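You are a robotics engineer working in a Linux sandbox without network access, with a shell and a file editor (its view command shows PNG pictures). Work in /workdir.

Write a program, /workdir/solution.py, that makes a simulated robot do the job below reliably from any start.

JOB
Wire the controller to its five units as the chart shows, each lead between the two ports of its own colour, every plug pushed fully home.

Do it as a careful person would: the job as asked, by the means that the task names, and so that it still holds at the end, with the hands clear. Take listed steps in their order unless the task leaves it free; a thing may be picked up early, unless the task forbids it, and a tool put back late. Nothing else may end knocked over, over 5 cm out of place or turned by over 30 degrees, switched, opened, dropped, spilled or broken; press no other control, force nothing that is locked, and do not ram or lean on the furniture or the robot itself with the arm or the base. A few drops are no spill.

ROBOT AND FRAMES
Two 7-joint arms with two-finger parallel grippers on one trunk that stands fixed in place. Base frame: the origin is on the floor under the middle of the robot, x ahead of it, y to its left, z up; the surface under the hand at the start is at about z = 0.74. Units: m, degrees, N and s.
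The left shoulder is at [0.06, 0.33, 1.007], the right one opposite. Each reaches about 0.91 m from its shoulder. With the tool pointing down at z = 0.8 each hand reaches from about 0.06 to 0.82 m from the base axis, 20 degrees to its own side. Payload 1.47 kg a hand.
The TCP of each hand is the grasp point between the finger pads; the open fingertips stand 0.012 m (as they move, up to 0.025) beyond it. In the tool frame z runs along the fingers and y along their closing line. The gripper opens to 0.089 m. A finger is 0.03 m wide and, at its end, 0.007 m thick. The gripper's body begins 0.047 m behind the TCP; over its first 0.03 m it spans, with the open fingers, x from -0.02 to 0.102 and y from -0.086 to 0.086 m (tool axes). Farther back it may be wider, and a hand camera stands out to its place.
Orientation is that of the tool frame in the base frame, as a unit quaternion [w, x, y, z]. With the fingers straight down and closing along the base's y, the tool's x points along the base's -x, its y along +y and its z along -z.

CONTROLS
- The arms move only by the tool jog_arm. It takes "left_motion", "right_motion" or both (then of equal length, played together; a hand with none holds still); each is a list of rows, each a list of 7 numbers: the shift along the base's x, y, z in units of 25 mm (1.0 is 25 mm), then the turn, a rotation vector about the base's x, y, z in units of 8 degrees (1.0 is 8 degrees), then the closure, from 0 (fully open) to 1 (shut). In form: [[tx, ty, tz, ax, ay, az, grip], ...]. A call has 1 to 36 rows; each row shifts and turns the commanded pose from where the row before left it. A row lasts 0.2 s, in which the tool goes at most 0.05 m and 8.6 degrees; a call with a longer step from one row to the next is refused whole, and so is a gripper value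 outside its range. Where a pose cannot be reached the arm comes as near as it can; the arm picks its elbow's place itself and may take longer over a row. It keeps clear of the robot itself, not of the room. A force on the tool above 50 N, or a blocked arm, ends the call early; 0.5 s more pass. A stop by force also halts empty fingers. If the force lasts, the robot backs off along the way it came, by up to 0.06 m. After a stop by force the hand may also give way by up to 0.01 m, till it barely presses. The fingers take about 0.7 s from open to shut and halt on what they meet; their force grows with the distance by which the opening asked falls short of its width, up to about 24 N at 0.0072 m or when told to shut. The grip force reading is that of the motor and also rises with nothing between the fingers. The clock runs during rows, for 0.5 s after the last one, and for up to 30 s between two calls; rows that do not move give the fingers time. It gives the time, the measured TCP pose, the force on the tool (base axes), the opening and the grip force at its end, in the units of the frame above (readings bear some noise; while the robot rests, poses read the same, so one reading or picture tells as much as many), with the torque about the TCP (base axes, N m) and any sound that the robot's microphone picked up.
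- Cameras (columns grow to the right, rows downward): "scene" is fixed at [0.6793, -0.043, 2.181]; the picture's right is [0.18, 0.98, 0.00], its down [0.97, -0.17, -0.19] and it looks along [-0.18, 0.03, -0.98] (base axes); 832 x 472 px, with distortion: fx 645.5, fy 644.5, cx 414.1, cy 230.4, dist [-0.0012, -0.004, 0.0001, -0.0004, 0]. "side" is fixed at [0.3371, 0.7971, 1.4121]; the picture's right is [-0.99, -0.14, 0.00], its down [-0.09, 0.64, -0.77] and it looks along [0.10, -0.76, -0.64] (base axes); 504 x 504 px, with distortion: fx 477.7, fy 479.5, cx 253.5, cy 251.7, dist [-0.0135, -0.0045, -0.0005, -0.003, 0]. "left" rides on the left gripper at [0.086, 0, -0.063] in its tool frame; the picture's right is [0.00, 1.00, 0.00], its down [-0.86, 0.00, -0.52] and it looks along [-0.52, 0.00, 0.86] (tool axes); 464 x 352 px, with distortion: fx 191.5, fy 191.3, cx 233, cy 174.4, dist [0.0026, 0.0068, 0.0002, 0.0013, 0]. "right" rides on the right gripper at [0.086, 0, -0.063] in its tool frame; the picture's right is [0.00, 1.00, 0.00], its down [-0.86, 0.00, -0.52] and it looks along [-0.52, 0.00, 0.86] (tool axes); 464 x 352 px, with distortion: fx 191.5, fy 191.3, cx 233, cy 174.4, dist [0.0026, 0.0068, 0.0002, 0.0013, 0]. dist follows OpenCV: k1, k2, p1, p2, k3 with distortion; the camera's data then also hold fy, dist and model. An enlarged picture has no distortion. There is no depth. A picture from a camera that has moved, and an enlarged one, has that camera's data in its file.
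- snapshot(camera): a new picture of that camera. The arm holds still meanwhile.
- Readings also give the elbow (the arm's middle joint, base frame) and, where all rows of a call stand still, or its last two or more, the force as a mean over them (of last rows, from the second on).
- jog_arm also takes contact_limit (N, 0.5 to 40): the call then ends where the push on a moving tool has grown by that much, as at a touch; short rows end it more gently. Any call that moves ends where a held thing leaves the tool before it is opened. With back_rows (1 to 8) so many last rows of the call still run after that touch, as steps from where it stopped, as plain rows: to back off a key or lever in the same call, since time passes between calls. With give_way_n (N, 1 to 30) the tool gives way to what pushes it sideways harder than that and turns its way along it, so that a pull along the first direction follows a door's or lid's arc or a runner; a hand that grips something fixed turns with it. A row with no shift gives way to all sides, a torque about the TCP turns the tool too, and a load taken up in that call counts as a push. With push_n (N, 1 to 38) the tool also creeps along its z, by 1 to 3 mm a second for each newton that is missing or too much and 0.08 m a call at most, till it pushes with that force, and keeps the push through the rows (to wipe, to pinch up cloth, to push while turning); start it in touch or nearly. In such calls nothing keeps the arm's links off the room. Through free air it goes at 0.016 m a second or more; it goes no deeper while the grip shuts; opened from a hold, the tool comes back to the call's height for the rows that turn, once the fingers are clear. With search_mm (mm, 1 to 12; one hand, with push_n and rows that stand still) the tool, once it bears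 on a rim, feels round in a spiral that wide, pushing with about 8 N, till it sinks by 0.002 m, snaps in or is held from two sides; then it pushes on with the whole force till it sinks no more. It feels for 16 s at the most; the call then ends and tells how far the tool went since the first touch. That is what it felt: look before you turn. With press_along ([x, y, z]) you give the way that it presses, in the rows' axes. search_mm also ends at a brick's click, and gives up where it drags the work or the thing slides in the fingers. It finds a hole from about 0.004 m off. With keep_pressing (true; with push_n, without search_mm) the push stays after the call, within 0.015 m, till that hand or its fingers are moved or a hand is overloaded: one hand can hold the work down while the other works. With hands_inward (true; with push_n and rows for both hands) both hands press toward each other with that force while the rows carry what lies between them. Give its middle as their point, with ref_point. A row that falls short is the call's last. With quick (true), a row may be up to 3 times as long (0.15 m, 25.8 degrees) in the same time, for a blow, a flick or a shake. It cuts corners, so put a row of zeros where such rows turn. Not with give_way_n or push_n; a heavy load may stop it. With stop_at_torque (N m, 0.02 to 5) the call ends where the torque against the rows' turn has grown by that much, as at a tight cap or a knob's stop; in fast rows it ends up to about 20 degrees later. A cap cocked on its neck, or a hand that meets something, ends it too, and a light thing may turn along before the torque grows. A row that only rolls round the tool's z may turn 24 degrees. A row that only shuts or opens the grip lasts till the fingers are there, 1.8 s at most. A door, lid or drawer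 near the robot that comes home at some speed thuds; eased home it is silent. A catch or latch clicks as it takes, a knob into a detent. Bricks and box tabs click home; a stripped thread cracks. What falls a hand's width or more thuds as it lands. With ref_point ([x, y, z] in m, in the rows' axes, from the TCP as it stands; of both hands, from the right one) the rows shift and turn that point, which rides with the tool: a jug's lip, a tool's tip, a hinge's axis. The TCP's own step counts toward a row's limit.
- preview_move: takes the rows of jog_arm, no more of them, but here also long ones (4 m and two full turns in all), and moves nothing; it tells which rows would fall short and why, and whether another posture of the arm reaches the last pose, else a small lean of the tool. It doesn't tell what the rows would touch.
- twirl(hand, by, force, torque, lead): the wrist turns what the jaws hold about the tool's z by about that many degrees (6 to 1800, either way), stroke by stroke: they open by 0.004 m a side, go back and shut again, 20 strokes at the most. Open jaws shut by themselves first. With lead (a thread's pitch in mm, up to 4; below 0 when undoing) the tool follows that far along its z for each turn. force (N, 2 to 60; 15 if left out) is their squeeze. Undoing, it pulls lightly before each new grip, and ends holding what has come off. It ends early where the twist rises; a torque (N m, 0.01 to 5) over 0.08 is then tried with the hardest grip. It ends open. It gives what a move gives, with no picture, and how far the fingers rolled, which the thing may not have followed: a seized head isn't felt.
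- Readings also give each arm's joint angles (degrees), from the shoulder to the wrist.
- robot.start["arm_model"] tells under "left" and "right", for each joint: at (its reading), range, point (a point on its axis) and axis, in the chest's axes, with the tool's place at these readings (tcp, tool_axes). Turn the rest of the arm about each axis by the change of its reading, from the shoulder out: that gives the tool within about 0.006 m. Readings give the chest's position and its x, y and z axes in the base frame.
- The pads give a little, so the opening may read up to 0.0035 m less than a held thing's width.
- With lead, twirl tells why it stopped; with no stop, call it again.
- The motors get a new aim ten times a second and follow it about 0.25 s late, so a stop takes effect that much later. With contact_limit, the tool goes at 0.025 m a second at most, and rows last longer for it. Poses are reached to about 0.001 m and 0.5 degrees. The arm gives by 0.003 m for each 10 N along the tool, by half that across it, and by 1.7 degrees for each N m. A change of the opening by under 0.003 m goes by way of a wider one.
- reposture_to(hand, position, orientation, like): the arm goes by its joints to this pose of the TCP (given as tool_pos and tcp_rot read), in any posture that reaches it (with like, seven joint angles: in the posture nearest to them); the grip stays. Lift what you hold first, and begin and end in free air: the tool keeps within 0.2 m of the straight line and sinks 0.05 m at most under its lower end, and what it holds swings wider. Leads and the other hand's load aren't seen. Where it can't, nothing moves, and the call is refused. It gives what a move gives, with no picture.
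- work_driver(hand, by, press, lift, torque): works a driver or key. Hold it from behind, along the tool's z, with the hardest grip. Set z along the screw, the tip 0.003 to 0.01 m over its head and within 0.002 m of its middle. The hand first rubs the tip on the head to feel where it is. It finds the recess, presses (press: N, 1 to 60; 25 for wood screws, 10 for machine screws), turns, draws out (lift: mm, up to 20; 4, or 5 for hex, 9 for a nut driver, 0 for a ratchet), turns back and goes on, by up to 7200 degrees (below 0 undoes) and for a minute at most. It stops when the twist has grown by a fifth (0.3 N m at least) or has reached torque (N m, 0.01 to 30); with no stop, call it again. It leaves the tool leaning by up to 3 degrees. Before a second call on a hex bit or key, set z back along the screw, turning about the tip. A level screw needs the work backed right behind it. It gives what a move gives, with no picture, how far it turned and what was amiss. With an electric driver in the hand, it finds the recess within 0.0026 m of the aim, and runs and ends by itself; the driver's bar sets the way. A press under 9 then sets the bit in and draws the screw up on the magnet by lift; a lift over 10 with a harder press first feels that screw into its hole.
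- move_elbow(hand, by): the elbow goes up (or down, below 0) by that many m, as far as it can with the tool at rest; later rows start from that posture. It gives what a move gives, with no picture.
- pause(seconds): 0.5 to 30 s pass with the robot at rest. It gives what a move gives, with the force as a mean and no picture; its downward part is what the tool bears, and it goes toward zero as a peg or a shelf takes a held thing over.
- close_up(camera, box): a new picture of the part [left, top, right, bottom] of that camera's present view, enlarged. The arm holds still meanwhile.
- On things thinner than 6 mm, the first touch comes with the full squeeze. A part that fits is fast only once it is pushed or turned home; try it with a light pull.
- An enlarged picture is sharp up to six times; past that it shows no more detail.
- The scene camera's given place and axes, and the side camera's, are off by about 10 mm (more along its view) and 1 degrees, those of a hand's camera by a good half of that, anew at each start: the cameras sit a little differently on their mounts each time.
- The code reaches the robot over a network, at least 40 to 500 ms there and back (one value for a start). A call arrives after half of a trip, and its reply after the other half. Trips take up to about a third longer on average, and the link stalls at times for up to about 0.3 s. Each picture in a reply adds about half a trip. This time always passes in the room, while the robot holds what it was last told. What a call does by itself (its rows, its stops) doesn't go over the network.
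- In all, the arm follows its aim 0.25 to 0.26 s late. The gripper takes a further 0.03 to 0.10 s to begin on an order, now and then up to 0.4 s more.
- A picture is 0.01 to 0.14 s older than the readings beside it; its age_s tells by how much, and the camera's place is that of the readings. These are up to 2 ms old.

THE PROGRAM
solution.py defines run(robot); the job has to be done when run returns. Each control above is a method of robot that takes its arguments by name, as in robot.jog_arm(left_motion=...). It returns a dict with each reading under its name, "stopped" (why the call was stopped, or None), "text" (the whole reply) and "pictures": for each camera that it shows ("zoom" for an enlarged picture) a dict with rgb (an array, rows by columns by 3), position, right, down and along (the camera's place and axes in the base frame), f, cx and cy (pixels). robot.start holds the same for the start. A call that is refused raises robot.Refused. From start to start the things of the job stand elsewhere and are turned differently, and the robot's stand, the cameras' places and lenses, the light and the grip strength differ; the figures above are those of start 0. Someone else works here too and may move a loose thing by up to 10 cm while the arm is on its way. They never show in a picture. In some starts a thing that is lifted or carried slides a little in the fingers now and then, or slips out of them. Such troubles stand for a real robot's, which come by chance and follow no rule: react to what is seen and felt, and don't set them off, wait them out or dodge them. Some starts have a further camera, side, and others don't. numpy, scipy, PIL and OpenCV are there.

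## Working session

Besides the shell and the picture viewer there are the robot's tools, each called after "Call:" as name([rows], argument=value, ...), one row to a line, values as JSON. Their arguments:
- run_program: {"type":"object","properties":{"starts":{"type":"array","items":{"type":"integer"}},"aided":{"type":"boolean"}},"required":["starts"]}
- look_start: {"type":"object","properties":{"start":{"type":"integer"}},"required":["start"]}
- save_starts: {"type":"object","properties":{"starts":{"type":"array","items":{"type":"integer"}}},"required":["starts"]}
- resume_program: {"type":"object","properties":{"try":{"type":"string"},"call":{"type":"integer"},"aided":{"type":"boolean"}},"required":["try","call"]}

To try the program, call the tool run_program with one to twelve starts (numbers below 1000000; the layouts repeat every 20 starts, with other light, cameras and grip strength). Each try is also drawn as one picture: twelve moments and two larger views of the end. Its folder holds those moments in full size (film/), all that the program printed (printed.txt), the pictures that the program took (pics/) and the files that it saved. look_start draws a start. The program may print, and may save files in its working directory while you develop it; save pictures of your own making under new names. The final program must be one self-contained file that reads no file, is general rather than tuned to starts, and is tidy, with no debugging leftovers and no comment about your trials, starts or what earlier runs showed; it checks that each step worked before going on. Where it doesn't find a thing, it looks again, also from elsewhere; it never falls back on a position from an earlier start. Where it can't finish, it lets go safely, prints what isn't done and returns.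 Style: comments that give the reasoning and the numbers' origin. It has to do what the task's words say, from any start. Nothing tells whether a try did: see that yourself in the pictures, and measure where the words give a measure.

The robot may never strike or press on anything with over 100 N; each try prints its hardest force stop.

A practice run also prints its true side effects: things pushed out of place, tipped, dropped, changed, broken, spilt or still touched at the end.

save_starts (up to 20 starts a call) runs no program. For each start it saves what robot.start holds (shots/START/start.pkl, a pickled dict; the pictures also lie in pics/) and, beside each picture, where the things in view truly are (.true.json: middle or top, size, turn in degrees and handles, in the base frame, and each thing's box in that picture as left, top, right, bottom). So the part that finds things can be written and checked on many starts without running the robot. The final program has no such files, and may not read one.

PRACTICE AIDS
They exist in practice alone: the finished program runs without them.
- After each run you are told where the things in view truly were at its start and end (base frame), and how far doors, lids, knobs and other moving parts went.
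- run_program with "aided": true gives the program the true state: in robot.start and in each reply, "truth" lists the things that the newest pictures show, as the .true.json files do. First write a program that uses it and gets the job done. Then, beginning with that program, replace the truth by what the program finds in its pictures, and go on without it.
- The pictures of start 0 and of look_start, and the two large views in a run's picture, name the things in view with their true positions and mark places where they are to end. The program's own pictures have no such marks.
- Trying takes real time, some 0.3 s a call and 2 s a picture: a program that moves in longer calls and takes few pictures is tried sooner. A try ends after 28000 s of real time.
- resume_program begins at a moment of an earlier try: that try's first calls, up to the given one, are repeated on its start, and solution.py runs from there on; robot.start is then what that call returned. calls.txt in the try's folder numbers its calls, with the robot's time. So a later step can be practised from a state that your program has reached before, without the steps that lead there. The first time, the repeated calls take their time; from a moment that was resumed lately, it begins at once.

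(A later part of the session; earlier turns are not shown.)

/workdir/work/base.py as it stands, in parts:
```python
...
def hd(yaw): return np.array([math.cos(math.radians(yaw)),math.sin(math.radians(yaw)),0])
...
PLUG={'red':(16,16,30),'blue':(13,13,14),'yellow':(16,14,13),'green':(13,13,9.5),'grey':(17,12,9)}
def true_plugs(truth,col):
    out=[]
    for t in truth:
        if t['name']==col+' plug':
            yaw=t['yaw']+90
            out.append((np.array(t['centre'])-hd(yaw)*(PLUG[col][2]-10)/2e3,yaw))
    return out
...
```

View /workdir/work/m.png

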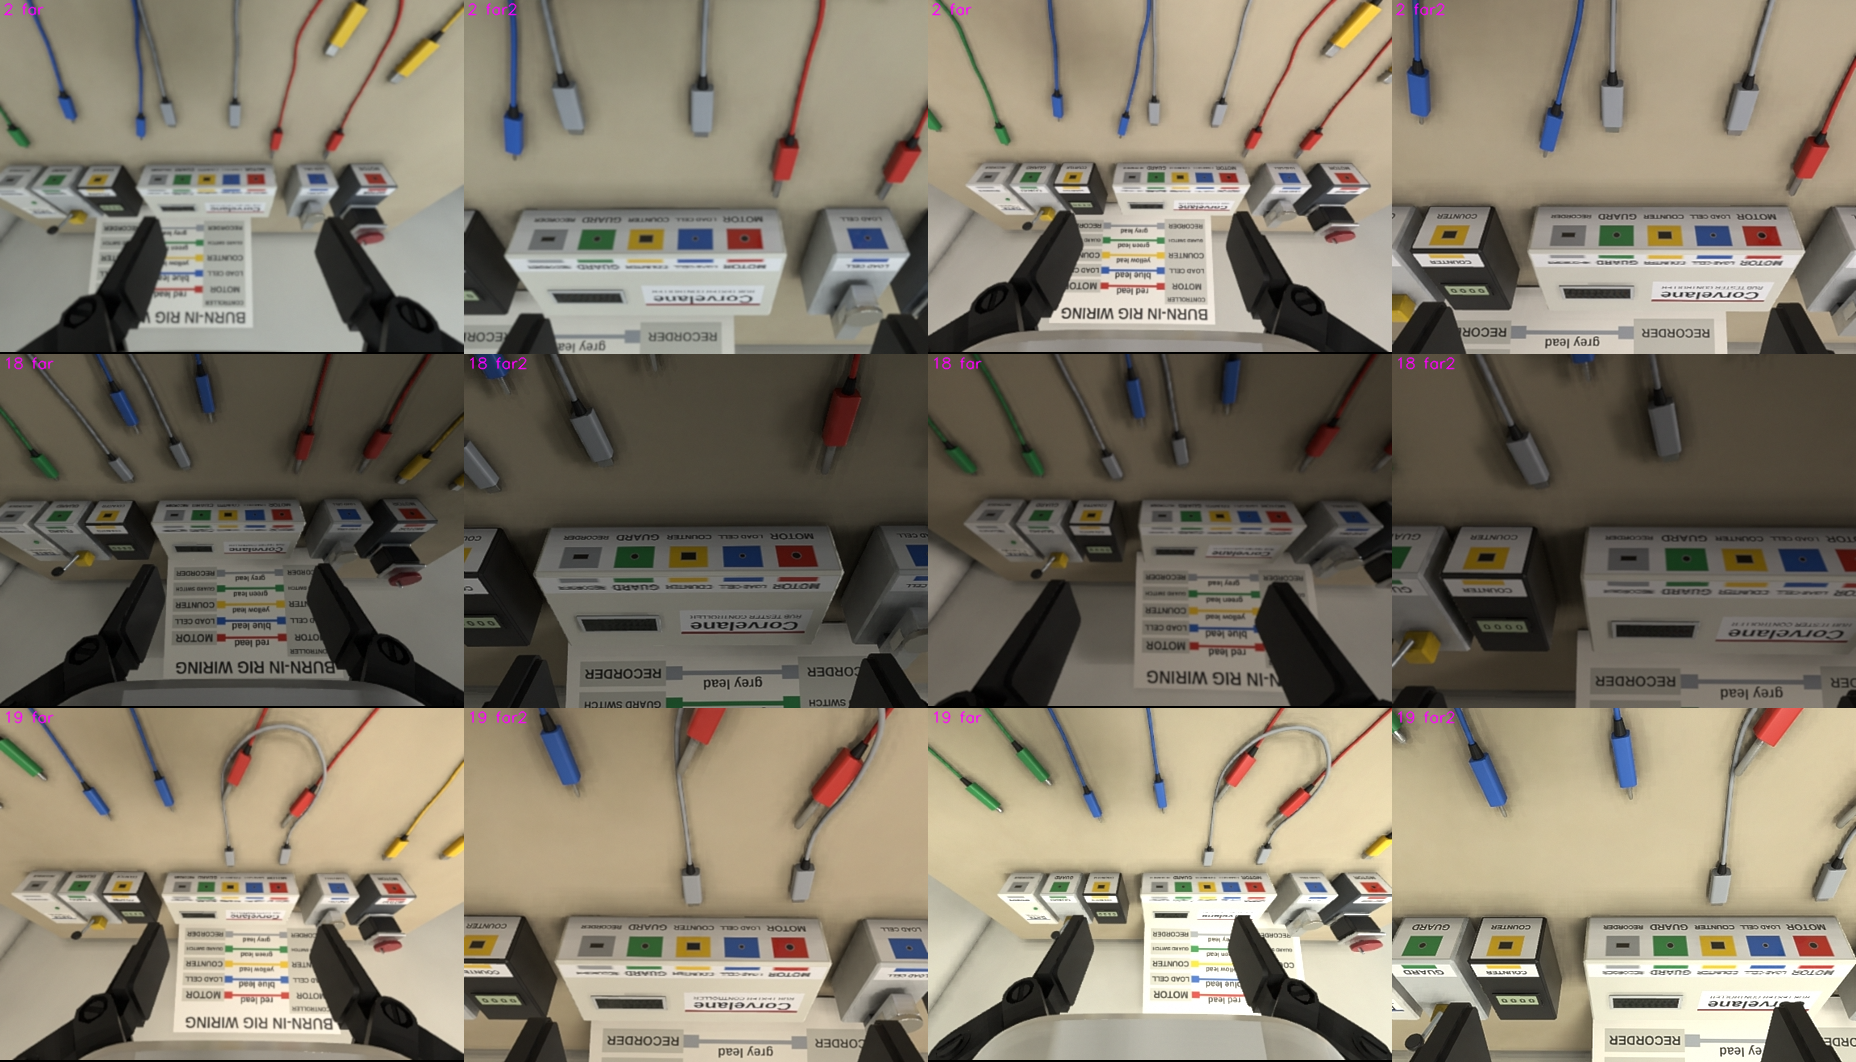

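```bash
cd /workdir && python3 - <<'E'
import pickle,sys,json,glob,numpy as np
np.set_printoptions(suppress=True,precision=3,linewidth=170)
s=pickle.load(open('shots/0/start.pkl','rb'))
print(s.keys())
am=s['arm_model']; print(am.keys() )
for k,v in am['left'].items():
    if isinstance(v,list) and isinstance(v[0],dict):
        for j in v: print(j)
    else: print(k,v)
sys.path.insert(0,'work')
from base import *
for st in range(20):
    t=json.load(open(f'shots/{st}/pics/000_scene.true.json'))['things']
    P=[(c,p,y) for c in PLUG for p,y in true_plugs(t,c)]
    near=[]
    for i,(c,p,y) in enumerate(P):
        for c2,p2,y2 in P[i+1:]:
            a=p+hd(y)*np.linspace(-.028,.018+PLUG[c][2]/1e3,20)[:,None]; b=p2+hd(y2)*np.linspace(-.028,.018+PLUG[c2][2]/1e3,20)[:,None]
            d=np.linalg.norm(a[:,None,:2]-b[None,:,:2],axis=-1).min()
            if d<0.036: near.append((c,c2,round(d*1e3)))
    hi=[(x['name'],x['foot_top_z'],x['tilt']) for x in t if 'foot_top_z' in x and (x['foot_top_z'][1]-0.74)*1e3>PLUG[x['name'].split()[0]][1]+1.1]
    print(st,len(P),near,hi,'yaw',min(y for _,_,y in P),max(y for _,_,y in P),'xmin',round(min(p[0] for _,p,_ in P),3),'y',round(min(p[1] for _,p,_ in P),2),round(max(p[1] for _,p,_ in P),2))
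E
```

```text
dict_keys(['stopped', 'text', 't', 'left_tool_pos', 'left_tcp_rot', 'left_ft_force', 'left_moment', 'left_width', 'left_gripper_force', 'left_joint angles', 'left_elbow', 'right_tool_pos', 'right_tcp_rot', 'right_ft_force', 'right_moment', 'right_width', 'right_gripper_force', 'right_joint angles', 'right_elbow', 'chest position', 'chest axes', 'pictures', 'arm_model'])
dict_keys(['left', 'right'])
at [70.78, -28.34, -41.71, 124.8, -18.85, 77.8, -143.18]
range [[-175.0, 175.0], [-116.0, 118.0], [-175.0, 175.0], [-3.0, 181.0], [-175.0, 175.0], [-95.0, 178.0], [-175.0, 175.0]]
point [[0.06, 0.33, 0.0], [0.06, 0.33, 0.0], [0.0142, 0.4613, 0.2579], [0.0586, 0.4402, 0.2765], [0.354, 0.2505, 0.2758], [0.354, 0.2505, 0.2758], [0.4149, 0.205, 0.1788]]
axis [[0.0, 0.0, -1.0], [0.9443, 0.3292, 0.0], [0.1563, -0.4482, -0.8802], [0.5122, 0.7987, -0.3158], [-0.7827, 0.5855, 0.2113], [0.599, 0.8008, 0.0], [0.0, 0.0, 1.0]]
slides [False, False, False, False, False, False, False]
tcp [0.4149, 0.205, 0.029]
tool_axes [[-1.0, -0.0004, 0.0], [-0.0004, 1.0, 0.0], [0.0, 0.0, -1.0]]
0 10 [] [] yaw -37.0 21.0 xmin 0.421 y -0.38 0.41
1 10 [] [] yaw -28.0 20.0 xmin 0.416 y -0.24 0.41
2 10 [] [] yaw -20.0 -2.0 xmin 0.382 y -0.43 0.27
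3 10 [] [] yaw -13.0 29.0 xmin 0.389 y -0.33 0.32
4 10 [('blue', 'grey', 31)] [] yaw -27.0 24.0 xmin 0.478 y -0.37 0.44
5 10 [] [] yaw -18.0 21.0 xmin 0.475 y -0.49 0.3
6 10 [('blue', 'green', 31)] [] yaw -12.0 34.0 xmin 0.434 y -0.37 0.35
7 10 [('blue', 'green', 34)] [] yaw -19.0 22.0 xmin 0.407 y -0.31 0.36
8 10 [('blue', 'grey', 35)] [] yaw -18.0 5.0 xmin 0.469 y -0.22 0.41
9 10 [] [] yaw -21.0 28.0 xmin 0.415 y -0.4 0.34
10 10 [] [] yaw -31.0 11.0 xmin 0.379 y -0.38 0.3
11 10 [] [] yaw -29.0 5.0 xmin 0.45 y -0.44 0.34
12 10 [] [] yaw -11.0 13.0 xmin 0.374 y -0.5 0.33
13 10 [] [] yaw -33.0 39.0 xmin 0.462 y -0.45 0.4
14 10 [('red', 'yellow', 32), ('blue', 'green', 33)] [] yaw -17.0 27.0 xmin 0.398 y -0.31 0.31
15 10 [] [] yaw -32.0 26.0 xmin 0.445 y -0.35 0.4
16 10 [('blue', 'grey', 29)] [] yaw 4.0 18.0 xmin 0.463 y -0.53 0.25
17 10 [] [] yaw -22.0 14.0 xmin 0.503 y -0.36 0.31
18 10 [] [] yaw -9.0 14.0 xmin 0.391 y -0.35 0.44Traceback (most recent call last):
  File "<stdin>", line 21, in <module>
KeyError: 'wiring'
```

```bash
mkdir -p /workdir/src && cd /workdir
cat > src/p0_head.py <<'E'
import heapq
import itertools
import math
from dataclasses import dataclass, field

import cv2
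import numpy as np
from scipy import ndimage
from scipy.optimize import least_squares
from scipy.spatial import cKDTree
from scipy.spatial.transform import Rotation

# Lengths are in metres, angles in degrees, forces in newtons, all in the base frame.
# A heading is an angle about the vertical; 0 points away from the robot.

TABLE = 0.740                    # height of the bench, as the task gives it
UP = np.array([0.0, 0.0, 1.0])

# Every port is a hole in the middle of a coloured field on an upright face. These sizes
# were triangulated with the hand cameras.
PORT_Z = TABLE + 0.042
FIELD_W, FIELD_H = 0.034, 0.0256
PORT_PITCH = 0.048               # between neighbouring ports of the controller


@dataclass(frozen=True)
class Kind:
    """What tells the parts of one colour from the others."""
    width: float                 # of the plug's body
    height: float
    tip: float                   # length of the metal part that enters the port
    chroma: tuple                # (log R/G, log B/G) of plug and cable, less the bench's
    contrast: tuple              # log RGB of the port's field, less the white round it


KINDS = {
    'red': Kind(0.016, 0.016, 0.030, (1.00, 0.05), (-0.25, -1.35, -1.40)),
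    'blue': Kind(0.013, 0.013, 0.014, (-0.53, 0.73), (-1.25, -0.75, -0.15)),
    'yellow': Kind(0.016, 0.014, 0.013, (0.15, -1.04), (-0.07, -0.30, -1.45)),
    'green': Kind(0.013, 0.013, 0.0095, (-0.80, -0.36), (-1.30, -0.50, -1.05)),
    'grey': Kind(0.017, 0.012, 0.009, (-0.09, 0.19), (-0.50, -0.48, -0.42)),
}
BODY = 0.036                     # length of every plug's body
BOOT = 0.010                     # the black cone between body and cable


class Trouble(Exception):
    """A step that did not work and that the step itself cannot mend."""


def ahead(heading):
    """Level unit vector along a heading."""
    return np.array([math.cos(math.radians(heading)), math.sin(math.radians(heading)), 0.0])


def leftward(heading):
    return ahead(heading + 90)


def heading_of(vector):
    return math.degrees(math.atan2(vector[1], vector[0]))


def wrap(angle):
    return (angle + 180) % 360 - 180


def at_height(point, z):
    return np.array([point[0], point[1], z])


def tool_axes(heading=0.0, pitch=0.0, roll=0.0):
    """Fingers down and closing across the heading; a positive pitch swings them forward."""
    turn = Rotation.from_euler('ZYX', [heading, -pitch, roll], degrees=True)
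    return turn.as_matrix() @ np.diag([-1.0, 1.0, -1.0])


E
cat > src/p1_view.py <<'E'
# ---------------------------------------------------------------------------- pictures

def camera_pose(picture):
    axes = np.array([picture['right'], picture['down'], picture['along']], float).T
    return np.array(picture['position'], float), axes


class View:
    """A picture from a hand camera, with the true place of that camera."""

    def __init__(self, picture, side, mount_error):
        self.side = side
        self.f = picture['f']
        self.centre = np.array([picture['cx'], picture['cy']], float)
        # In logarithms the light's strength and tint become offsets that subtract out.
        self.log = np.log(picture['rgb'].astype(np.float32) + 4)
        self.size = np.array(self.log.shape[1::-1])
        self.given = camera_pose(picture)
        self.correct(mount_error)

    def correct(self, mount_error):
        """Applies the shift and the turn (camera axes) by which the camera sits off its mount."""
        position, axes = self.given
        self.position = position + axes @ mount_error[:3]
        self.axes = axes @ Rotation.from_rotvec(mount_error[3:]).as_matrix()

    def project(self, points):
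        local = (np.asarray(points) - self.position) @ self.axes
        return local[..., :2] / np.maximum(local[..., 2:], 1e-3) * self.f + self.centre

    def meet(self, pixels, z):
        """Where the rays through these pixels reach a height."""
        slope = (np.asarray(pixels, float) - self.centre) / self.f
        rays = np.concatenate([slope, np.ones_like(slope[..., :1])], -1) @ self.axes.T
        return self.position + rays * (z - self.position[2]) / np.minimum(rays[..., 2:], -1e-3)

    def shows(self, points, margin=2):
        pixels = self.project(points)
        return np.all((pixels >= margin) & (pixels <= self.size - 1 - margin), -1)

    def sample(self, image, points):
        return sample(image, self.project(points))


def sample(image, pixels):
    """Values of an image at (column, row) pairs; nan outside it."""
    where = [pixels[..., 1], pixels[..., 0]]
    if image.ndim == 2:
        return ndimage.map_coordinates(image, where, order=1, cval=np.nan)
    return np.stack([sample(image[..., k], pixels) for k in range(image.shape[2])], -1)


E
cat > src/p2_hand.py <<'E'
# ---------------------------------------------------------------------------- the hands

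OPENING = 0.089                  # of the gripper, at closure 0
ROW_SHIFT, ROW_TURN = 0.025, 8.0  # the units of a row
FAST, GENTLE, CREEP = 0.04, 0.018, 0.004   # metres per row of 0.2 s


class Hand:
    """One arm with its gripper and its camera. Both hands share one dict of readings."""

    def __init__(self, robot, side, readings):
        self.robot, self.side, self.readings = robot, side, readings
        self.sign = 1 if side == 'left' else -1
        self.closure = 0.0
        self.mount_error = np.zeros(6)
        self.lens = robot.start['pictures'][side]
        position, axes = camera_pose(self.lens)
        self.mount = self.axes.T @ (position - self.position), self.axes.T @ axes

    def read(self, name):
        return np.array(self.readings[f'{self.side}_{name}'], float)

    @property
    def position(self):
        return self.read('tool_pos')

    @property
    def axes(self):
        return Rotation.from_quat(np.roll(self.read('tcp_rot'), -1)).as_matrix()

    @property
    def width(self):
        return float(self.read('width'))

    def call(self, control, **arguments):
        reply = getattr(self.robot, control)(**arguments)
        self.readings.update(reply)
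        return reply

    def jog(self, rows, **options):
        return self.call('jog_arm', **{f'{self.side}_motion': rows}, **options)

    def rows_to(self, position, axes, step):
        """Equal rows from the measured pose to another one."""
        shift = position - self.position
        turn = Rotation.from_matrix(axes @ self.axes.T).as_rotvec(degrees=True)
        count = math.ceil(max(np.linalg.norm(shift) / step, np.linalg.norm(turn) / 7.5, 1))
        row = [*(shift / ROW_SHIFT / count), *(turn / ROW_TURN / count), self.closure]
        return [[float(value) for value in row]] * count

    def rest(self, count=1):
        return [[0.0] * 6 + [float(self.closure)]] * count

    def miss(self, position, axes):
        """Distance and angle between the measured pose and another one."""
        turn = Rotation.from_matrix(axes @ self.axes.T).magnitude()
        return np.linalg.norm(position - self.position), math.degrees(turn)

    def move(self, position, axes=None, step=FAST, **options):
        """Goes straight to a pose and tells whether it got there."""
        axes = self.axes if axes is None else axes
        rows = self.rows_to(position, axes, step) + self.rest()
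        while len(rows) > 36:    # the most that one call takes
            if self.jog(rows[:34], **options)['stopped']:
                return False
            left = self.rows_to(position, axes, step) + self.rest()
            if len(left) >= len(rows):
                return False
            rows = left
        stopped = self.jog(rows, **options)['stopped']
        distance, angle = self.miss(position, axes)
        return not stopped and distance < 0.005 and angle < 3

    def open_to(self, width):
        self.closure = 1 - width / OPENING
        self.jog(self.rest())

    def face(self, target, distance, heading, elevation, pitch, roll=0.0):
        """Takes the camera to a given distance from a target, which it sees from above."""
        axes = tool_axes(heading, pitch, roll)
        rise = math.radians(elevation)
        camera = target + distance * (UP * math.sin(rise) - ahead(heading) * math.cos(rise))
        return self.move(camera - axes @ self.mount[0], axes)

    def look(self, points, margin=6):
        """An enlarged picture of the part of the view that holds these points."""
        camera = self.position + self.axes @ self.mount[0]
        local = (np.reshape(points, (-1, 3)) - camera) @ (self.axes @ self.mount[1])
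        pixels = local[:, :2] / np.maximum(local[:, 2:], 1e-3) * self.lens['f']
        pixels += [self.lens['cx'], self.lens['cy']]
        frame = np.array(self.lens['rgb'].shape[1::-1])
        low, high = pixels.min(0) - margin, pixels.max(0) + margin
        # The box keeps the picture's shape; beyond six times there is no more detail.
        size = frame * np.clip(((high - low) / frame).max(), 1 / 6, 1)
        corner = np.clip((low + high - size) / 2, 0, frame - size)
        box = [int(value) for value in (*corner, *(corner + size))]
        picture = self.robot.close_up(camera=self.side, box=box)['pictures']['zoom']
        return View(picture, self.side, self.mount_error)


E
cat > src/p3_ports.py <<'E'
# ---------------------------------------------------------------------------- the ports

@dataclass
class Port:
    colour: str
    centre: np.ndarray
    heading: float               # the way a plug goes in
    sightings: list = field(default_factory=list)   # (view, its four corners in that view)

    def spot(self, across, up=0.0):
        """Points on the port's face."""
        across, up = np.asarray(across, float), np.asarray(up, float)
        return self.centre + across[..., None] * leftward(self.heading) + up[..., None] * UP

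    def corners(self):
        return self.spot(np.array([-1, 1, 1, -1]) * FIELD_W / 2,
                         np.array([-1, -1, 1, 1]) * FIELD_H / 2)


def find_fields(view, colour, centres, heading):
    """Ports of one colour among a grid of possible centres, as (score, port), best first.

    A port shows its colour 3 mm inside each edge of its field and white 3 mm outside.
    The score is the worst of eight such comparisons; 1 is the contrast expected."""
    expected = np.array(KINDS[colour].contrast, np.float32)
    origin = Port(colour, np.zeros(3), heading)
    score = np.full(centres.shape[:2], np.inf)
    for a, b, along in itertools.product((-1, 1), (-1, 1), (False, True)):
        edge = (a * FIELD_W / 2, b * 0.007) if along else (a * 0.011, b * FIELD_H / 2)
        step = origin.spot(a * 0.003 * along, b * 0.003 * (not along))
        middle = centres + origin.spot(*edge)
        change = view.sample(view.log, middle - step) - view.sample(view.log, middle + step)
        amount = change @ expected / (expected @ expected)
        astray = np.linalg.norm(change - amount[..., None] * expected, axis=-1)
        match = np.minimum(amount, 2.4 - amount) - astray / np.linalg.norm(expected)
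        score = np.minimum(score, np.nan_to_num(match, nan=-1))
    peaks = (score == ndimage.maximum_filter(score, 15)) & (score > 0.25)
    found = [(s, Port(colour, c, heading)) for s, c in zip(score[peaks], centres[peaks])]
    return sorted(found, key=lambda item: -item[0])


def port_grid(origin, heading, depths, acrosses):
    return (at_height(origin, PORT_Z) + depths[:, None, None] * ahead(heading)
            + acrosses[None, :, None] * leftward(heading))


def find_controller(view):
    """The controller's ports: fields of different colours side by side, left one first.

    Grey is too faint to be sought over the whole bench, so it is left out here."""
    grid = port_grid(view.position, 0, np.arange(0.15, 0.45, 0.002), np.arange(-0.35, 0.35, 0.002))
    ports = [port for colour in KINDS if colour != 'grey'
             for _, port in find_fields(view, colour, grid, 0)[:3]]
    for row in itertools.combinations(sorted(ports, key=lambda port: -port.centre[1]), 4):
        steps = -np.diff([port.centre for port in row], axis=0)
        if (len({port.colour for port in row}) == 4 and np.all(abs(steps[:, 0]) < 0.015)
                and np.all(abs(steps[:, 1] - PORT_PITCH) < 0.008)):
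            for port in row:
                port.heading = heading_of(steps.sum(0)) - 90
            return list(row)
    return None


def fit_edges(view, colour, corners, reach):
    """Moves the four sides of a field's outline onto the edges within reach (pixels)."""
    expected = np.array(KINDS[colour].contrast, np.float32)
    offsets = np.arange(-reach - 1.5, reach + 1.6, 0.25)
    lines = []
    for start, end in zip(corners, np.roll(corners, -1, 0)):
        normal = np.array([end[1] - start[1], start[0] - end[0]]) / np.linalg.norm(end - start)
        normal *= np.sign(normal @ (start - corners.mean(0)))
        stations = start + np.linspace(0.15, 0.85, 15)[:, None] * (end - start)
        profiles = sample(view.log, stations[:, None] + offsets[:, None] * normal)
        if np.isnan(profiles).any():
            return None
        # Going outward the picture turns white; the edge is where it does so fastest.
        rise = ndimage.gaussian_filter1d(np.exp(profiles) @ -expected, 4, order=1, mode='nearest')
        weight = np.maximum(rise - 0.5 * rise.max(1, keepdims=True), 0) + 1e-9
        points = stations + (weight @ offsets / weight.sum(1))[:, None] * normal
        vx, vy, x, y = cv2.fitLine(points.astype(np.float32), cv2.DIST_L1, 0, 0.01, 0.01).ravel()
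        lines.append(np.array([vy, -vx, vx * y - vy * x], float))
        if np.median(abs(points @ lines[-1][:2] + lines[-1][2])) > 0.5:
            return None
    meets = np.array([np.cross(lines[k - 1], lines[k]) for k in range(4)])
    return meets[:, :2] / meets[:, 2:]


def sight(view, port):
    """Finds a roughly known port in a view and notes the corners of its field."""
    near = np.arange(-0.022, 0.0221, 0.001)
    found = find_fields(view, port.colour, port_grid(port.centre, port.heading, near, near),
                        port.heading)
    if not found:
        return False
    corners = view.project(found[0][1].corners())
    pixels_per_mm = np.linalg.norm(corners[1] - corners[2]) / FIELD_H / 1000
    for reach in (2.5 * pixels_per_mm, 2.5):
        corners = fit_edges(view, port.colour, corners, reach)
        if corners is None:
            return False
    port.sightings.append((view, corners))
    return True


def adjust(ports, hands):
    """Fits the ports' places, and the mounts of these hands' cameras, to all sightings.

    The arms' readings are true to 0.1 mm, so views from differently turned hands agree
    only with the right mounts. Returns the typical error that is left, in pixels."""
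    ports = [port for port in ports if port.sightings]
    views = {view for port in ports for view, _ in port.sightings}

    def errors(values):
        mounts, places = np.split(values, [6 * len(hands)])
        for hand, mount in zip(hands, mounts.reshape(-1, 6)):
            hand.mount_error = mount.copy()
            for view in views:
                if view.side == hand.side:
                    view.correct(mount)
        misses = [mounts * 10]   # a weak pull toward the given mounts
        for port, (x, y, heading) in zip(ports, places.reshape(-1, 3)):
            port.centre, port.heading = np.array([x, y, PORT_Z]), math.degrees(heading)
            misses += [(view.project(port.corners()) - seen).ravel() for view, seen in port.sightings]
        return np.concatenate(misses)

    guess = [hand.mount_error for hand in hands]
    guess += [[*port.centre[:2], math.radians(port.heading)] for port in ports]
    values = np.concatenate(guess)
    for loss in ('linear', 'soft_l1'):
        values = least_squares(errors, values, loss=loss, f_scale=0.4, x_scale=1e-3).x
    return float(np.median(abs(errors(values))))


E
cat > work/build.py <<'E'
import sys,glob
src=''.join(open(f).read() for f in sorted(glob.glob('/workdir/src/p*.py')))
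open('/workdir/work/lib.py','w').write(src)
extra=''.join('\n'+open(f).read() for f in sys.argv[1:])
open('/workdir/solution.py','w').write(src.rstrip('\n')+'\n'+extra)
compile(open('/workdir/solution.py').read(),'solution.py','exec')
E
python3 work/build.py && python3 - <<'E'
import sys,pickle,time
sys.path.insert(0,'work')
from lib import *
np.set_printoptions(suppress=True,precision=3,linewidth=170)
for s in (2,12,18,19):
    L=pickle.load(open(f'runs/008_start{s}/log.pkl','rb'))
    for e in L:
        if not e.get('pictures') or e['tag'] not in('far','far2'): continue
        v=View(list(e['pictures'].values())[0],e['cam'],np.zeros(6))
        t=time.time(); r=find_controller(v); t=time.time()-t
        print(s,e['cam'],e['tag'],round(t,2),None if r is None else (r[2].centre,round(r[0].heading,1)))
        if e['tag']=='far2':
            grid = port_grid(v.position, 0, np.arange(0.15, 0.45, 0.002), np.arange(-0.35, 0.35, 0.002))
            for c in KINDS:
                print('    ',c,[(round(float(a),2),p.centre[:2],(v.sample(v.log,p.spot([-.012,.012],[0,0])).mean(0)-v.sample(v.log,p.spot([-.021,.021],[0,0])).mean(0)).round(2)) for a,p in find_fields(v,c,grid,0)[:3]])
E
```

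```text
2 left far 0.85 (array([ 0.615, -0.003,  0.782]), 0.0)
2 left far2 0.76 (array([ 0.615, -0.003,  0.782]), 0.8)
     red [(0.84, array([0.613, 0.093]), array([-0.2 , -1.36, -1.58], dtype=float32))]
     blue [(0.83, array([0.615, 0.045]), array([-1.26, -0.84, -0.28], dtype=float32)), (0.82, array([0.613, 0.211]), array([-1.29, -0.89, -0.29], dtype=float32)), (0.28, array([ 0.615, -0.051]), array([-1.2 , -0.53, -1.06], dtype=float32))]
     yellow [(0.79, array([ 0.615, -0.003]), array([-0.01, -0.22, -1.59], dtype=float32)), (0.32, array([0.613, 0.091]), array([-0.2 , -1.32, -1.51], dtype=float32))]
     green [(0.77, array([ 0.615, -0.051]), array([-1.2 , -0.53, -1.06], dtype=float32)), (0.33, array([0.613, 0.045]), array([-1.25, -0.84, -0.28], dtype=float32)), (0.29, array([0.613, 0.211]), array([-1.29, -0.89, -0.29], dtype=float32))]
     grey [(0.75, array([ 0.615, -0.097]), array([-0.41, -0.39, -0.37], dtype=float32)), (0.5, array([ 0.619, -0.049]), array([-1.12, -0.51, -1.  ], dtype=float32)), (0.35, array([0.617, 0.211]), array([-1.25, -0.88, -0.31], dtype=float32))]
2 right far 0.8 (array([ 0.608, -0.013,  0.782]), -0.8)
2 right far2 0.82 (array([ 0.608, -0.013,  0.782]), 0.8)
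     red [(0.89, array([0.608, 0.081]), array([-0.19, -1.34, -1.5 ], dtype=float32))]
     blue [(0.86, array([0.608, 0.033]), array([-1.25, -0.85, -0.28], dtype=float32)), (0.29, array([ 0.61 , -0.059]), array([-1.18, -0.53, -1.06], dtype=float32))]
     yellow [(0.83, array([ 0.608, -0.013]), array([-0.01, -0.21, -1.59], dtype=float32)), (0.71, array([ 0.608, -0.221]), array([-0.01, -0.22, -1.64], dtype=float32)), (0.33, array([0.61 , 0.083]), array([-0.2 , -1.35, -1.52], dtype=float32))]
     green [(0.84, array([ 0.608, -0.059]), array([-1.19, -0.53, -1.07], dtype=float32)), (0.35, array([0.61 , 0.035]), array([-1.26, -0.85, -0.29], dtype=float32))]
     grey [(0.76, array([ 0.61 , -0.107]), array([-0.4 , -0.39, -0.37], dtype=float32)), (0.4, array([ 0.612, -0.057]), array([-1.14, -0.55, -1.05], dtype=float32))]
12 left far 0.76 (array([ 0.569, -0.111,  0.782]), 0.0)
12 left far2 0.61 None
     red [(0.98, array([ 0.571, -0.015]), array([-0.22, -1.44, -1.71], dtype=float32)), (0.84, array([0.571, 0.213]), array([-0.22, -1.32, -1.51], dtype=float32))]
     blue [(1.03, array([0.573, 0.105]), array([-1.45, -0.91, -0.3 ], dtype=float32)), (1.01, array([ 0.571, -0.063]), array([-1.46, -0.92, -0.29], dtype=float32))]
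     yellow [(0.99, array([ 0.571, -0.113]), array([-0.02, -0.25, -1.94], dtype=float32)), (0.31, array([0.573, 0.211]), array([-0.22, -1.34, -1.55], dtype=float32))]
     green [(0.4, array([ 0.569, -0.061]), array([-1.41, -0.89, -0.28], dtype=float32)), (0.37, array([0.571, 0.105]), array([-1.43, -0.9 , -0.29], dtype=float32))]
     grey [(0.25, array([0.575, 0.107]), array([-1.41, -0.9 , -0.32], dtype=float32))]
12 right far 0.88 (array([ 0.566, -0.117,  0.782]), 0.0)
12 right far2 0.66 (array([ 0.566, -0.115,  0.782]), 0.0)
     red [(1.02, array([ 0.566, -0.019]), array([-0.22, -1.51, -1.81], dtype=float32))]
     blue [(1.02, array([0.566, 0.101]), array([-1.48, -0.93, -0.28], dtype=float32)), (1.01, array([ 0.566, -0.067]), array([-1.53, -0.95, -0.31], dtype=float32)), (0.37, array([ 0.566, -0.163]), array([-1.41, -0.57, -1.18], dtype=float32))]
     yellow [(0.9, array([ 0.566, -0.115]), array([-0.03, -0.26, -2.1 ], dtype=float32))]
     green [(0.99, array([ 0.566, -0.163]), array([-1.41, -0.57, -1.18], dtype=float32)), (0.37, array([ 0.566, -0.065]), array([-1.53, -0.93, -0.3 ], dtype=float32)), (0.35, array([0.564, 0.099]), array([-1.46, -0.92, -0.29], dtype=float32))]
     grey [(0.83, array([ 0.566, -0.213]), array([-0.44, -0.43, -0.4 ], dtype=float32)), (0.26, array([0.568, 0.105]), array([-1.45, -0.92, -0.33], dtype=float32))]
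18 left far 0.82 (array([0.561, 0.041, 0.782]), 0.0)
18 left far2 0.75 (array([0.561, 0.041, 0.782]), 0.8)
     red [(0.99, array([0.561, 0.135]), array([-0.22, -1.51, -1.77], dtype=float32))]
     blue [(1.03, array([0.561, 0.087]), array([-1.49, -0.92, -0.28], dtype=float32)), (0.36, array([ 0.563, -0.005]), array([-1.41, -0.56, -1.2 ], dtype=float32))]
     yellow [(0.85, array([0.561, 0.041]), array([-0.03, -0.24, -2.05], dtype=float32)), (0.26, array([0.561, 0.135]), array([-0.22, -1.51, -1.77], dtype=float32))]
     green [(0.99, array([ 0.561, -0.005]), array([-1.39, -0.56, -1.17], dtype=float32)), (0.34, array([0.563, 0.089]), array([-1.53, -0.92, -0.29], dtype=float32))]
     grey [(0.78, array([ 0.563, -0.053]), array([-0.44, -0.42, -0.4 ], dtype=float32))]
18 right far 0.88 (array([0.566, 0.051, 0.782]), 0.0)
18 right far2 0.67 None
     red []
     blue [(1.03, array([0.568, 0.101]), array([-1.51, -0.93, -0.3 ], dtype=float32)), (0.34, array([ 0.566, -0.001]), array([-1.41, -0.56, -1.2 ], dtype=float32))]
     yellow [(0.96, array([0.568, 0.049]), array([-0.04, -0.24, -1.97], dtype=float32)), (0.89, array([ 0.564, -0.173]), array([-0.04, -0.25, -1.96], dtype=float32))]
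     green [(0.98, array([ 0.566, -0.001]), array([-1.41, -0.56, -1.2 ], dtype=float32)), (0.37, array([0.566, 0.101]), array([-1.49, -0.91, -0.29], dtype=float32))]
     grey [(0.76, array([ 0.566, -0.051]), array([-0.43, -0.42, -0.4 ], dtype=float32))]
19 left far 0.85 (array([0.613, 0.045, 0.782]), -0.8)
19 left far2 0.77 (array([0.613, 0.046, 0.782]), -0.8)
     red [(0.88, array([0.615, 0.14 ]), array([-0.21, -1.38, -1.56], dtype=float32))]
     blue [(0.85, array([0.613, 0.092]), array([-1.23, -0.82, -0.27], dtype=float32)), (0.26, array([ 0.613, -0.   ]), array([-1.16, -0.51, -1.06], dtype=float32))]
     yellow [(0.79, array([0.613, 0.046]), array([-0.03, -0.23, -1.65], dtype=float32)), (0.39, array([0.613, 0.138]), array([-0.21, -1.37, -1.57], dtype=float32))]
     green [(0.83, array([ 0.613, -0.002]), array([-1.16, -0.51, -1.06], dtype=float32)), (0.33, array([0.615, 0.092]), array([-1.25, -0.83, -0.27], dtype=float32))]
     grey [(0.75, array([ 0.613, -0.048]), array([-0.41, -0.39, -0.39], dtype=float32)), (0.47, array([0.617, 0.096]), array([-1.21, -0.84, -0.32], dtype=float32))]
19 right far 0.9 (array([0.61 , 0.039, 0.782]), 0.0)
19 right far2 0.95 (array([0.61 , 0.039, 0.782]), 0.0)
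     red [(0.85, array([0.61 , 0.129]), array([-0.18, -1.24, -1.38], dtype=float32))]
     blue [(0.83, array([0.61 , 0.085]), array([-1.23, -0.82, -0.26], dtype=float32)), (0.28, array([ 0.612, -0.007]), array([-1.17, -0.5 , -1.04], dtype=float32))]
     yellow [(0.8, array([0.61 , 0.039]), array([-0.02, -0.21, -1.5 ], dtype=float32)), (0.46, array([ 0.61 , -0.167]), array([-0.03, -0.22, -1.54], dtype=float32)), (0.43, array([0.61 , 0.131]), array([-0.19, -1.26, -1.39], dtype=float32))]
     green [(0.83, array([ 0.61 , -0.007]), array([-1.16, -0.5 , -1.04], dtype=float32)), (0.81, array([ 0.612, -0.247]), array([-1.15, -0.52, -1.06], dtype=float32)), (0.33, array([0.608, 0.083]), array([-1.22, -0.82, -0.26], dtype=float32))]
     grey [(0.74, array([ 0.612, -0.053]), array([-0.4 , -0.38, -0.38], dtype=float32))]
```

```bash
cd /workdir && df -h . | tail -1; du -sh runs; ls runs/008_start2/pics | head -8; head -8 runs/008_start2/calls.txt | cut -c1-200; cat runs/008_start2/pics/$(ls runs/008_start2/pics | grep zoom | grep json | grep -v true | head -1)
python3 - <<'E'
import re
s=open('/workdir/src/p0_head.py').read()
for a,b in [('(-0.25, -1.35, -1.40)','(-0.21, -1.38, -1.60)'),('(-1.25, -0.75, -0.15)','(-1.35, -0.87, -0.28)'),('(-0.07, -0.30, -1.45)','(-0.02, -0.23, -1.75)'),('(-1.30, -0.50, -1.05)','(-1.28, -0.53, -1.12)'),('(-0.50, -0.48, -0.42)','(-0.42, -0.40, -0.38)')]:
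    s=s.replace(a,b)
open('/workdir/src/p0_head.py','w').write(s)
s=open('/workdir/src/p3_ports.py').read()
s=s.replace("- astray / np.linalg.norm(expected)","- 1.5 * astray / np.linalg.norm(expected)").replace("(score > 0.25)","(score > 0.35)")
s+='''# Views of the controller that calibrate a camera, each as the camera's distance, heading
# and elevation and the tool's pitch and roll. The turns are large because a shift of the
# camera on its mount shows only when the hand turns. Headings are those of the left hand,
# whose wrist turns far to the left and little to the right; the right one mirrors them.
CALIBRATION_VIEWS = [(0.24, 0, 55, 2, 0), (0.25, -22, 45, 15, 12), (0.27, 0, 33, 28, 0),
                     (0.21, 0, 48, 34, -12), (0.24, 38, 45, 15, 0), (0.24, 15, 52, 6, -18)]


class Rig:
    """The row of boxes: where it stands and where its ten ports are."""

    def __init__(self):
        self.origin, self.heading = None, 0.0    # middle of the controller's face
        self.ports = []

    def point(self, left, depth, z=TABLE):
        """The place so far to the left of the controller's middle and so far in front of it."""
        left, depth = np.asarray(left, float)[..., None], np.asarray(depth, float)[..., None]
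        return at_height(self.origin, z) + left * leftward(self.heading) - depth * ahead(self.heading)

    def left(self, points):
        return (points - self.origin) @ leftward(self.heading)

    def depth(self, points):
        return (self.origin - points) @ ahead(self.heading)

    def pair(self, colour):
        """The ports of one colour, left one first."""
        return sorted((port for port in self.ports if port.colour == colour),
                      key=lambda port: -self.left(port.centre))

    def controller_ports(self):
        return [port for port in self.ports if abs(self.left(port.centre)) < 2.6 * PORT_PITCH]

    def align(self, row):
        """The controller's ports lie on one face, and their line gives its heading best."""
        centres = np.array([port.centre for port in row])
        slope = np.polyfit(centres[:, 1], centres[:, 0], 1)[0]
        self.origin, self.heading = centres.mean(0), -math.degrees(math.atan(slope))
        for port in row:
            port.heading = self.heading

    def locate(self, hand):
        for y, pitch in ((0.0, 20), (0.12, 20), (-0.12, 20), (0.0, 12), (0.0, 28)):
            hand.move(np.array([0.42, y, 0.98]), tool_axes(0, pitch))
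            strip = [[x, y + side, PORT_Z] for x in (0.58, 0.70) for side in (-0.24, 0.24)]
            self.ports = find_controller(hand.look(strip)) or []
            if self.ports:
                return self.align(self.ports)
        raise Trouble('the controller was not found')

    def calibrate(self, hand):
        row = self.controller_ports()
        for further in (0.0, 0.03, -0.02):
            for distance, heading, elevation, pitch, roll in CALIBRATION_VIEWS:
                hand.face(self.origin, distance + further, self.heading + hand.sign * heading,
                          elevation, pitch, hand.sign * roll)
                view = hand.look([port.corners() for port in row], margin=12)
                for port in row:
                    sight(view, port)
            views = {view for port in row for view, _ in port.sightings if view.side == hand.side}
            if len(views) >= 5 and adjust(row, [hand]) < 0.4:
                return self.align(row)
        raise Trouble(f'the {hand.side} camera could not be calibrated')

    def discover(self, hand, elevation):
        """Looks along the faces on this hand's side and adds the ports that are new."""
        for left in hand.sign * np.array([0.14, 0.34]):
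            hand.face(self.point(left, 0, PORT_Z), 0.27, self.heading, elevation, 60 - elevation)
            view = hand.look(self.point(left + np.array([-0.15, 0.15]), 0, PORT_Z))
            grid = port_grid(self.point(left, 0), self.heading,
                             np.arange(-0.03, 0.03, 0.001), np.arange(-0.16, 0.16, 0.001))
            found = [item for colour in KINDS for item in find_fields(view, colour, grid, self.heading)]
            for _, port in sorted(found, key=lambda item: -item[0]):
                apart = all(np.linalg.norm(port.centre - known.centre) > 0.03 for known in self.ports)
                if apart and len(self.pair(port.colour)) < 2 and sight(view, port):
                    self.ports.append(port)

    def inspect(self, hand, port):
        """Measures a port from close by, with the hand turned as it will be for plugging in."""
        for distance, elevation in ((0.20, 50), (0.22, 44), (0.24, 55)):
            hand.face(port.centre, distance, self.heading, elevation, 0)
            if sight(hand.look(port.corners(), margin=10), port):
                return
        raise Trouble(f'a {port.colour} port could not be measured')

    def survey(self, hands):
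        for elevation in (42, 34, 50):
            for hand in hands:
                if self.origin is None:
                    self.locate(hand)
                if not hand.mount_error.any():
                    self.calibrate(hand)
                self.discover(hand, elevation)
                for port in sorted(self.ports, key=lambda port: -hand.sign * port.centre[1]):
                    if len(port.sightings) == 1:
                        self.inspect(hand, port)
                hand.park()
            if len(self.ports) == 2 * len(KINDS):
                break
        adjust(self.ports, hands)
        self.align(self.controller_ports())


'''
open('/workdir/src/p3_ports.py','w').write(s)
s=open('/workdir/src/p2_hand.py').read()
s=s.replace('''    def open_to(self, width):''','''    def park(self):
        """Up and out to its own side, clear of the work and of the other arm."""
        if self.position[2] < 0.92:
            self.move(at_height(self.position, 0.95))
        self.move(np.array([0.38, self.sign * 0.48, 1.06]), tool_axes())

    def open_to(self, width):''')
open('/workdir/src/p2_hand.py','w').write(s)
E
cat > work/dev.py <<'E'
# ======== development only
import pickle, time, traceback
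np.set_printoptions(suppress=True,precision=4,linewidth=200)
class Rec:
    def __init__(s,robot):
        s.r=robot; s.start=robot.start; s.Refused=robot.Refused; s.log=[]; s.truth=robot.start.get('truth'); s.f=open('dev.txt','w'); s.tag=''; s.t=0
    def note(s,*a):
        print(f'[{len(s.log)} t={s.t}]',*a,file=s.f,flush=True)
    def __getattr__(s,name):
        def call(**kw):
            r=getattr(s.r,name)(**kw)
            if 'truth' in r: s.truth=r['truth']
            s.t=r.get('t',s.t)
            e={k:v for k,v in r.items() if k not in('pictures','text')}
            e['extra']=[l for l in r['text'].split('\n') if not any(l.startswith(k) for k in ('t:','left_','right_','chest','truth','{','['))][:6]
            e['pictures']={k:{a:(cv2.imencode('.png',b)[1] if a=='rgb' else b) for a,b in p.items()} for k,p in r.get('pictures',{}).items()}
            s.log.append(dict(e,call=name,kw=kw,tag=s.tag))
            return r
        return call
    def save(s,**extra):
        pickle.dump(dict(log=s.log,**extra),open('log.pkl','wb'))
def true_plugs(truth,col):
    out=[]
    for t in truth:
        if t['name']==col+' plug':
            yaw=t['yaw']+90
            out.append((np.array(t['centre'])-ahead(yaw)*(KINDS[col].tip-0.01)/2,yaw))
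    return out
def rig_state(rig,hands):
    return dict(origin=rig.origin,heading=rig.heading,ports=[(p.colour,p.centre,p.heading,len(p.sightings)) for p in rig.ports],mounts={h.side:h.mount_error for h in hands})
E
cat > work/e8.py <<'E'
def run(robot):
    robot=Rec(robot); readings=dict(robot.start)
    hands=[Hand(robot,s,readings) for s in('left','right')]
    rig=Rig(); st=None
    try:
        hands[1].park()
        rig.survey(hands)
        st=rig_state(rig,hands)
        print(len(rig.ports),round(adjust(rig.ports,hands),3),robot.t)
        rig.align(rig.controller_ports())
        for h in hands:
            for u in (0.12,0.37):
                u*=h.sign; ax=tool_axes(rig.heading,-22)
                cam=rig.point(u,0.17,TABLE+0.45)
                ok=h.move(cam-ax@h.mount[0],ax); robot.note('survey',h.side,u,ok,h.read('elbow'),h.read('joint angles'))
                robot.tag='wide'; h.look(rig.point([u,u],[0.0,0.45]),margin=2)
                robot.tag='half'; h.look(rig.point([u,u],[0.0,0.27]),margin=2); h.look(rig.point([u,u],[0.21,0.45]),margin=2)
                robot.tag=''
            h.park()
        robot.snapshot(camera='scene')
    except Exception:
        traceback.print_exc()
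    robot.save(rig=st)
E
python3 work/build.py work/dev.py work/e8.py
```

```text
/dev/vda        252G  1.7G   80G   2% /
188M	runs
000_left.json
000_left.png
000_right.json
000_right.png
000_scene.json
000_scene.png
000_side.json
000_side.png
1 3.2 s jog_arm
2 4.7 s jog_arm
3 5.0 s snapshot
4 5.2 s close_up
5 7.0 s jog_arm
6 7.2 s snapshot
7 7.5 s close_up
8 7.8 s close_up
{"position": [0.3187, 0.0488, 1.0085], "right": [0.0019, 1.0, -0.0003], "down": [0.6269, -0.001, 0.7792], "along": [0.7792, -0.0017, -0.6269], "f": 383.8, "cx": 234.4, "cy": 230.0, "age_s": 0.017}
```

Call:
run_program(starts=[0,2,18,19], aided=true)

```text
start 0: the program ran to its end; ended at 108 s after 70 calls; force stops 0; side effects: none; picture: runs/010_start0/film.png
truly, at the start (base frame, m): red lead middle [0.358, 0.167, 0.743]; red plug middle [0.502, 0.189, 0.748], turned -102.0 degrees; red plug middle [0.48, 0.087, 0.748], turned -102.0 degrees; blue lead middle [0.313, -0.017, 0.742]; blue plug middle [0.451, -0.002, 0.746], turned -106.0 degrees; blue plug middle [0.423, -0.102, 0.746], turned -106.0 degrees; yellow lead middle [0.477, 0.443, 0.743]; yellow plug middle [0.611, 0.407, 0.747], turned -127.0 degrees; yellow plug middle [0.548, 0.324, 0.747], turned -127.0 degrees; green lead middle [0.382, -0.38, 0.743]; green plug middle [0.482, -0.286, 0.746], turned -69.0 degrees; green plug middle [0.519, -0.383, 0.746], turned -69.0 degrees; grey lead middle [0.427, 0.038, 0.748]; grey plug middle [0.564, 0.033, 0.746], turned -117.0 degrees; grey plug middle [0.517, -0.059, 0.746], turned -117.0 degrees
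truly, at the end (base frame, m): red lead middle [0.358, 0.167, 0.743]; red plug middle [0.502, 0.189, 0.748], turned -102.0 degrees; red plug middle [0.48, 0.087, 0.748], turned -102.0 degrees; blue lead middle [0.313, -0.017, 0.742]; blue plug middle [0.451, -0.002, 0.746], turned -106.0 degrees; blue plug middle [0.423, -0.102, 0.746], turned -106.0 degrees; yellow lead middle [0.477, 0.443, 0.743]; yellow plug middle [0.611, 0.407, 0.747], turned -127.0 degrees; yellow plug middle [0.548, 0.324, 0.747], turned -127.0 degrees; green lead middle [0.382, -0.38, 0.743]; green plug middle [0.482, -0.286, 0.746], turned -69.0 degrees; green plug middle [0.519, -0.383, 0.746], turned -69.0 degrees; grey lead middle [0.427, 0.038, 0.748]; grey plug middle [0.564, 0.033, 0.746], turned -117.0 degrees; grey plug middle [0.517, -0.059, 0.746], turned -117.0 degrees
10 0.223 82.5

start 2: the program ran to its end; ended at 89 s after 72 calls; force stops 0; side effects: none; picture: runs/010_start2/film.png
truly, at the start (base frame, m): red lead middle [0.419, 0.175, 0.743]; red plug middle [0.558, 0.222, 0.748], turned -92.0 degrees; red plug middle [0.554, 0.118, 0.748], turned -92.0 degrees; blue lead middle [0.377, -0.118, 0.743]; blue plug middle [0.517, -0.113, 0.746], turned -110.0 degrees; blue plug middle [0.481, -0.21, 0.746], turned -110.0 degrees; yellow lead middle [0.28, 0.261, 0.74]; yellow plug middle [0.418, 0.268, 0.747], turned -109.0 degrees; yellow plug middle [0.383, 0.169, 0.747], turned -109.0 degrees; green lead middle [0.4, -0.345, 0.743]; green plug middle [0.536, -0.334, 0.746], turned -108.0 degrees; green plug middle [0.504, -0.433, 0.746], turned -108.0 degrees; grey lead middle [0.365, -0.002, 0.743]; grey plug middle [0.492, 0.045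, 0.746], turned -92.0 degrees; grey plug middle [0.489, -0.059, 0.746], turned -92.0 degrees
truly, at the end (base frame, m): red lead middle [0.419, 0.175, 0.743]; red plug middle [0.558, 0.222, 0.748], turned -92.0 degrees; red plug middle [0.554, 0.118, 0.748], turned -92.0 degrees; blue lead middle [0.377, -0.118, 0.743]; blue plug middle [0.517, -0.113, 0.746], turned -110.0 degrees; blue plug middle [0.481, -0.21, 0.746], turned -110.0 degrees; yellow lead middle [0.28, 0.261, 0.74]; yellow plug middle [0.418, 0.268, 0.747], turned -109.0 degrees; yellow plug middle [0.383, 0.169, 0.747], turned -109.0 degrees; green lead middle [0.4, -0.345, 0.743]; green plug middle [0.536, -0.334, 0.746], turned -108.0 degrees; green plug middle [0.504, -0.433, 0.746], turned -108.0 degrees; grey lead middle [0.365, -0.002, 0.743]; grey plug middle [0.492, 0.045, 0.746], turned -92.0 degrees; grey plug middle [0.489, -0.059, 0.746], turned -92.0 degrees
10 0.197 68.6

start 18: the program ran to its end; ended at 92 s after 72 calls; force stops 0; side effects: none; picture: runs/010_start18/film.png
truly, at the start (base frame, m): red lead middle [0.328, 0.204, 0.743]; red plug middle [0.465, 0.256, 0.748], turned -90.0 degrees; red plug middle [0.465, 0.152, 0.748], turned -90.0 degrees; blue lead middle [0.273, -0.053, 0.743]; blue plug middle [0.393, 0.017, 0.746], turned -82.0 degrees; blue plug middle [0.408, -0.086, 0.746], turned -82.0 degrees; yellow lead middle [0.377, 0.41, 0.743]; yellow plug middle [0.512, 0.441, 0.747], turned -99.0 degrees; yellow plug middle [0.496, 0.338, 0.747], turned -99.0 degrees; green lead middle [0.36, -0.296, 0.743]; green plug middle [0.488, -0.248, 0.746], turned -92.0 degrees; green plug middle [0.484, -0.352, 0.746], turned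 -92.0 degrees; grey lead middle [0.358, -0.112, 0.743]; grey plug middle [0.468, -0.031, 0.746], turned -76.0 degrees; grey plug middle [0.493, -0.132, 0.746], turned -76.0 degrees
truly, at the end (base frame, m): red lead middle [0.328, 0.204, 0.743]; red plug middle [0.465, 0.256, 0.748], turned -90.0 degrees; red plug middle [0.465, 0.152, 0.748], turned -90.0 degrees; blue lead middle [0.273, -0.053, 0.743]; blue plug middle [0.393, 0.017, 0.746], turned -82.0 degrees; blue plug middle [0.408, -0.086, 0.746], turned -82.0 degrees; yellow lead middle [0.377, 0.41, 0.743]; yellow plug middle [0.512, 0.441, 0.747], turned -99.0 degrees; yellow plug middle [0.496, 0.338, 0.747], turned -99.0 degrees; green lead middle [0.36, -0.296, 0.743]; green plug middle [0.488, -0.248, 0.746], turned -92.0 degrees; green plug middle [0.484, -0.352, 0.746], turned -92.0 degrees; grey lead middle [0.358, -0.112, 0.743]; grey plug middle [0.468, -0.031, 0.746], turned -76.0 degrees; grey plug middle [0.493, -0.132, 0.746], turned -76.0 degrees
10 0.246 69.7

start 19: the program ran to its end; ended at 81 s after 76 calls; force stops 0; side effects: none; picture: runs/010_start19/film.png
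truly, at the start (base frame, m): red lead middle [0.319, 0.153, 0.743]; red plug middle [0.464, 0.14, 0.748], turned -116.0 degrees; red plug middle [0.419, 0.047, 0.748], turned -116.0 degrees; blue lead middle [0.324, -0.123, 0.743]; blue plug middle [0.444, -0.052, 0.746], turned -81.0 degrees; blue plug middle [0.459, -0.155, 0.746], turned -81.0 degrees; yellow lead middle [0.411, 0.386, 0.743]; yellow plug middle [0.538, 0.441, 0.747], turned -89.0 degrees; yellow plug middle [0.541, 0.337, 0.747], turned -89.0 degrees; green lead middle [0.309, -0.316, 0.742]; green plug middle [0.404, -0.217, 0.746], turned -66.0 degrees; green plug middle [0.446, -0.313, 0.746], turned -66.0 degrees; grey lead middle [0.44, 0.092, 0.749]; grey plug middle [0.559, 0.142, 0.746], turned -86.0 degrees; grey plug middle [0.566, 0.039, 0.746], turned -86.0 degrees; wiring chart middle [0.872, 0.11, 0.873], turned -91.0 degrees
truly, at the end (base frame, m): red lead middle [0.319, 0.153, 0.743]; red plug middle [0.464, 0.14, 0.748], turned -116.0 degrees; red plug middle [0.419, 0.047, 0.748], turned -116.0 degrees; blue lead middle [0.324, -0.123, 0.743]; blue plug middle [0.444, -0.052, 0.746], turned -81.0 degrees; blue plug middle [0.459, -0.155, 0.746], turned -81.0 degrees; yellow lead middle [0.411, 0.386, 0.743]; yellow plug middle [0.538, 0.441, 0.747], turned -89.0 degrees; yellow plug middle [0.541, 0.337, 0.747], turned -89.0 degrees; green lead middle [0.309, -0.316, 0.742]; green plug middle [0.404, -0.217, 0.746], turned -66.0 degrees; green plug middle [0.446, -0.313, 0.746], turned -66.0 degrees; grey lead middle [0.44, 0.092, 0.749]; grey plug middle [0.559, 0.142, 0.746], turned -86.0 degrees; grey plug middle [0.566, 0.039, 0.746], turned -86.0 degrees
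10 0.225 63.0
```

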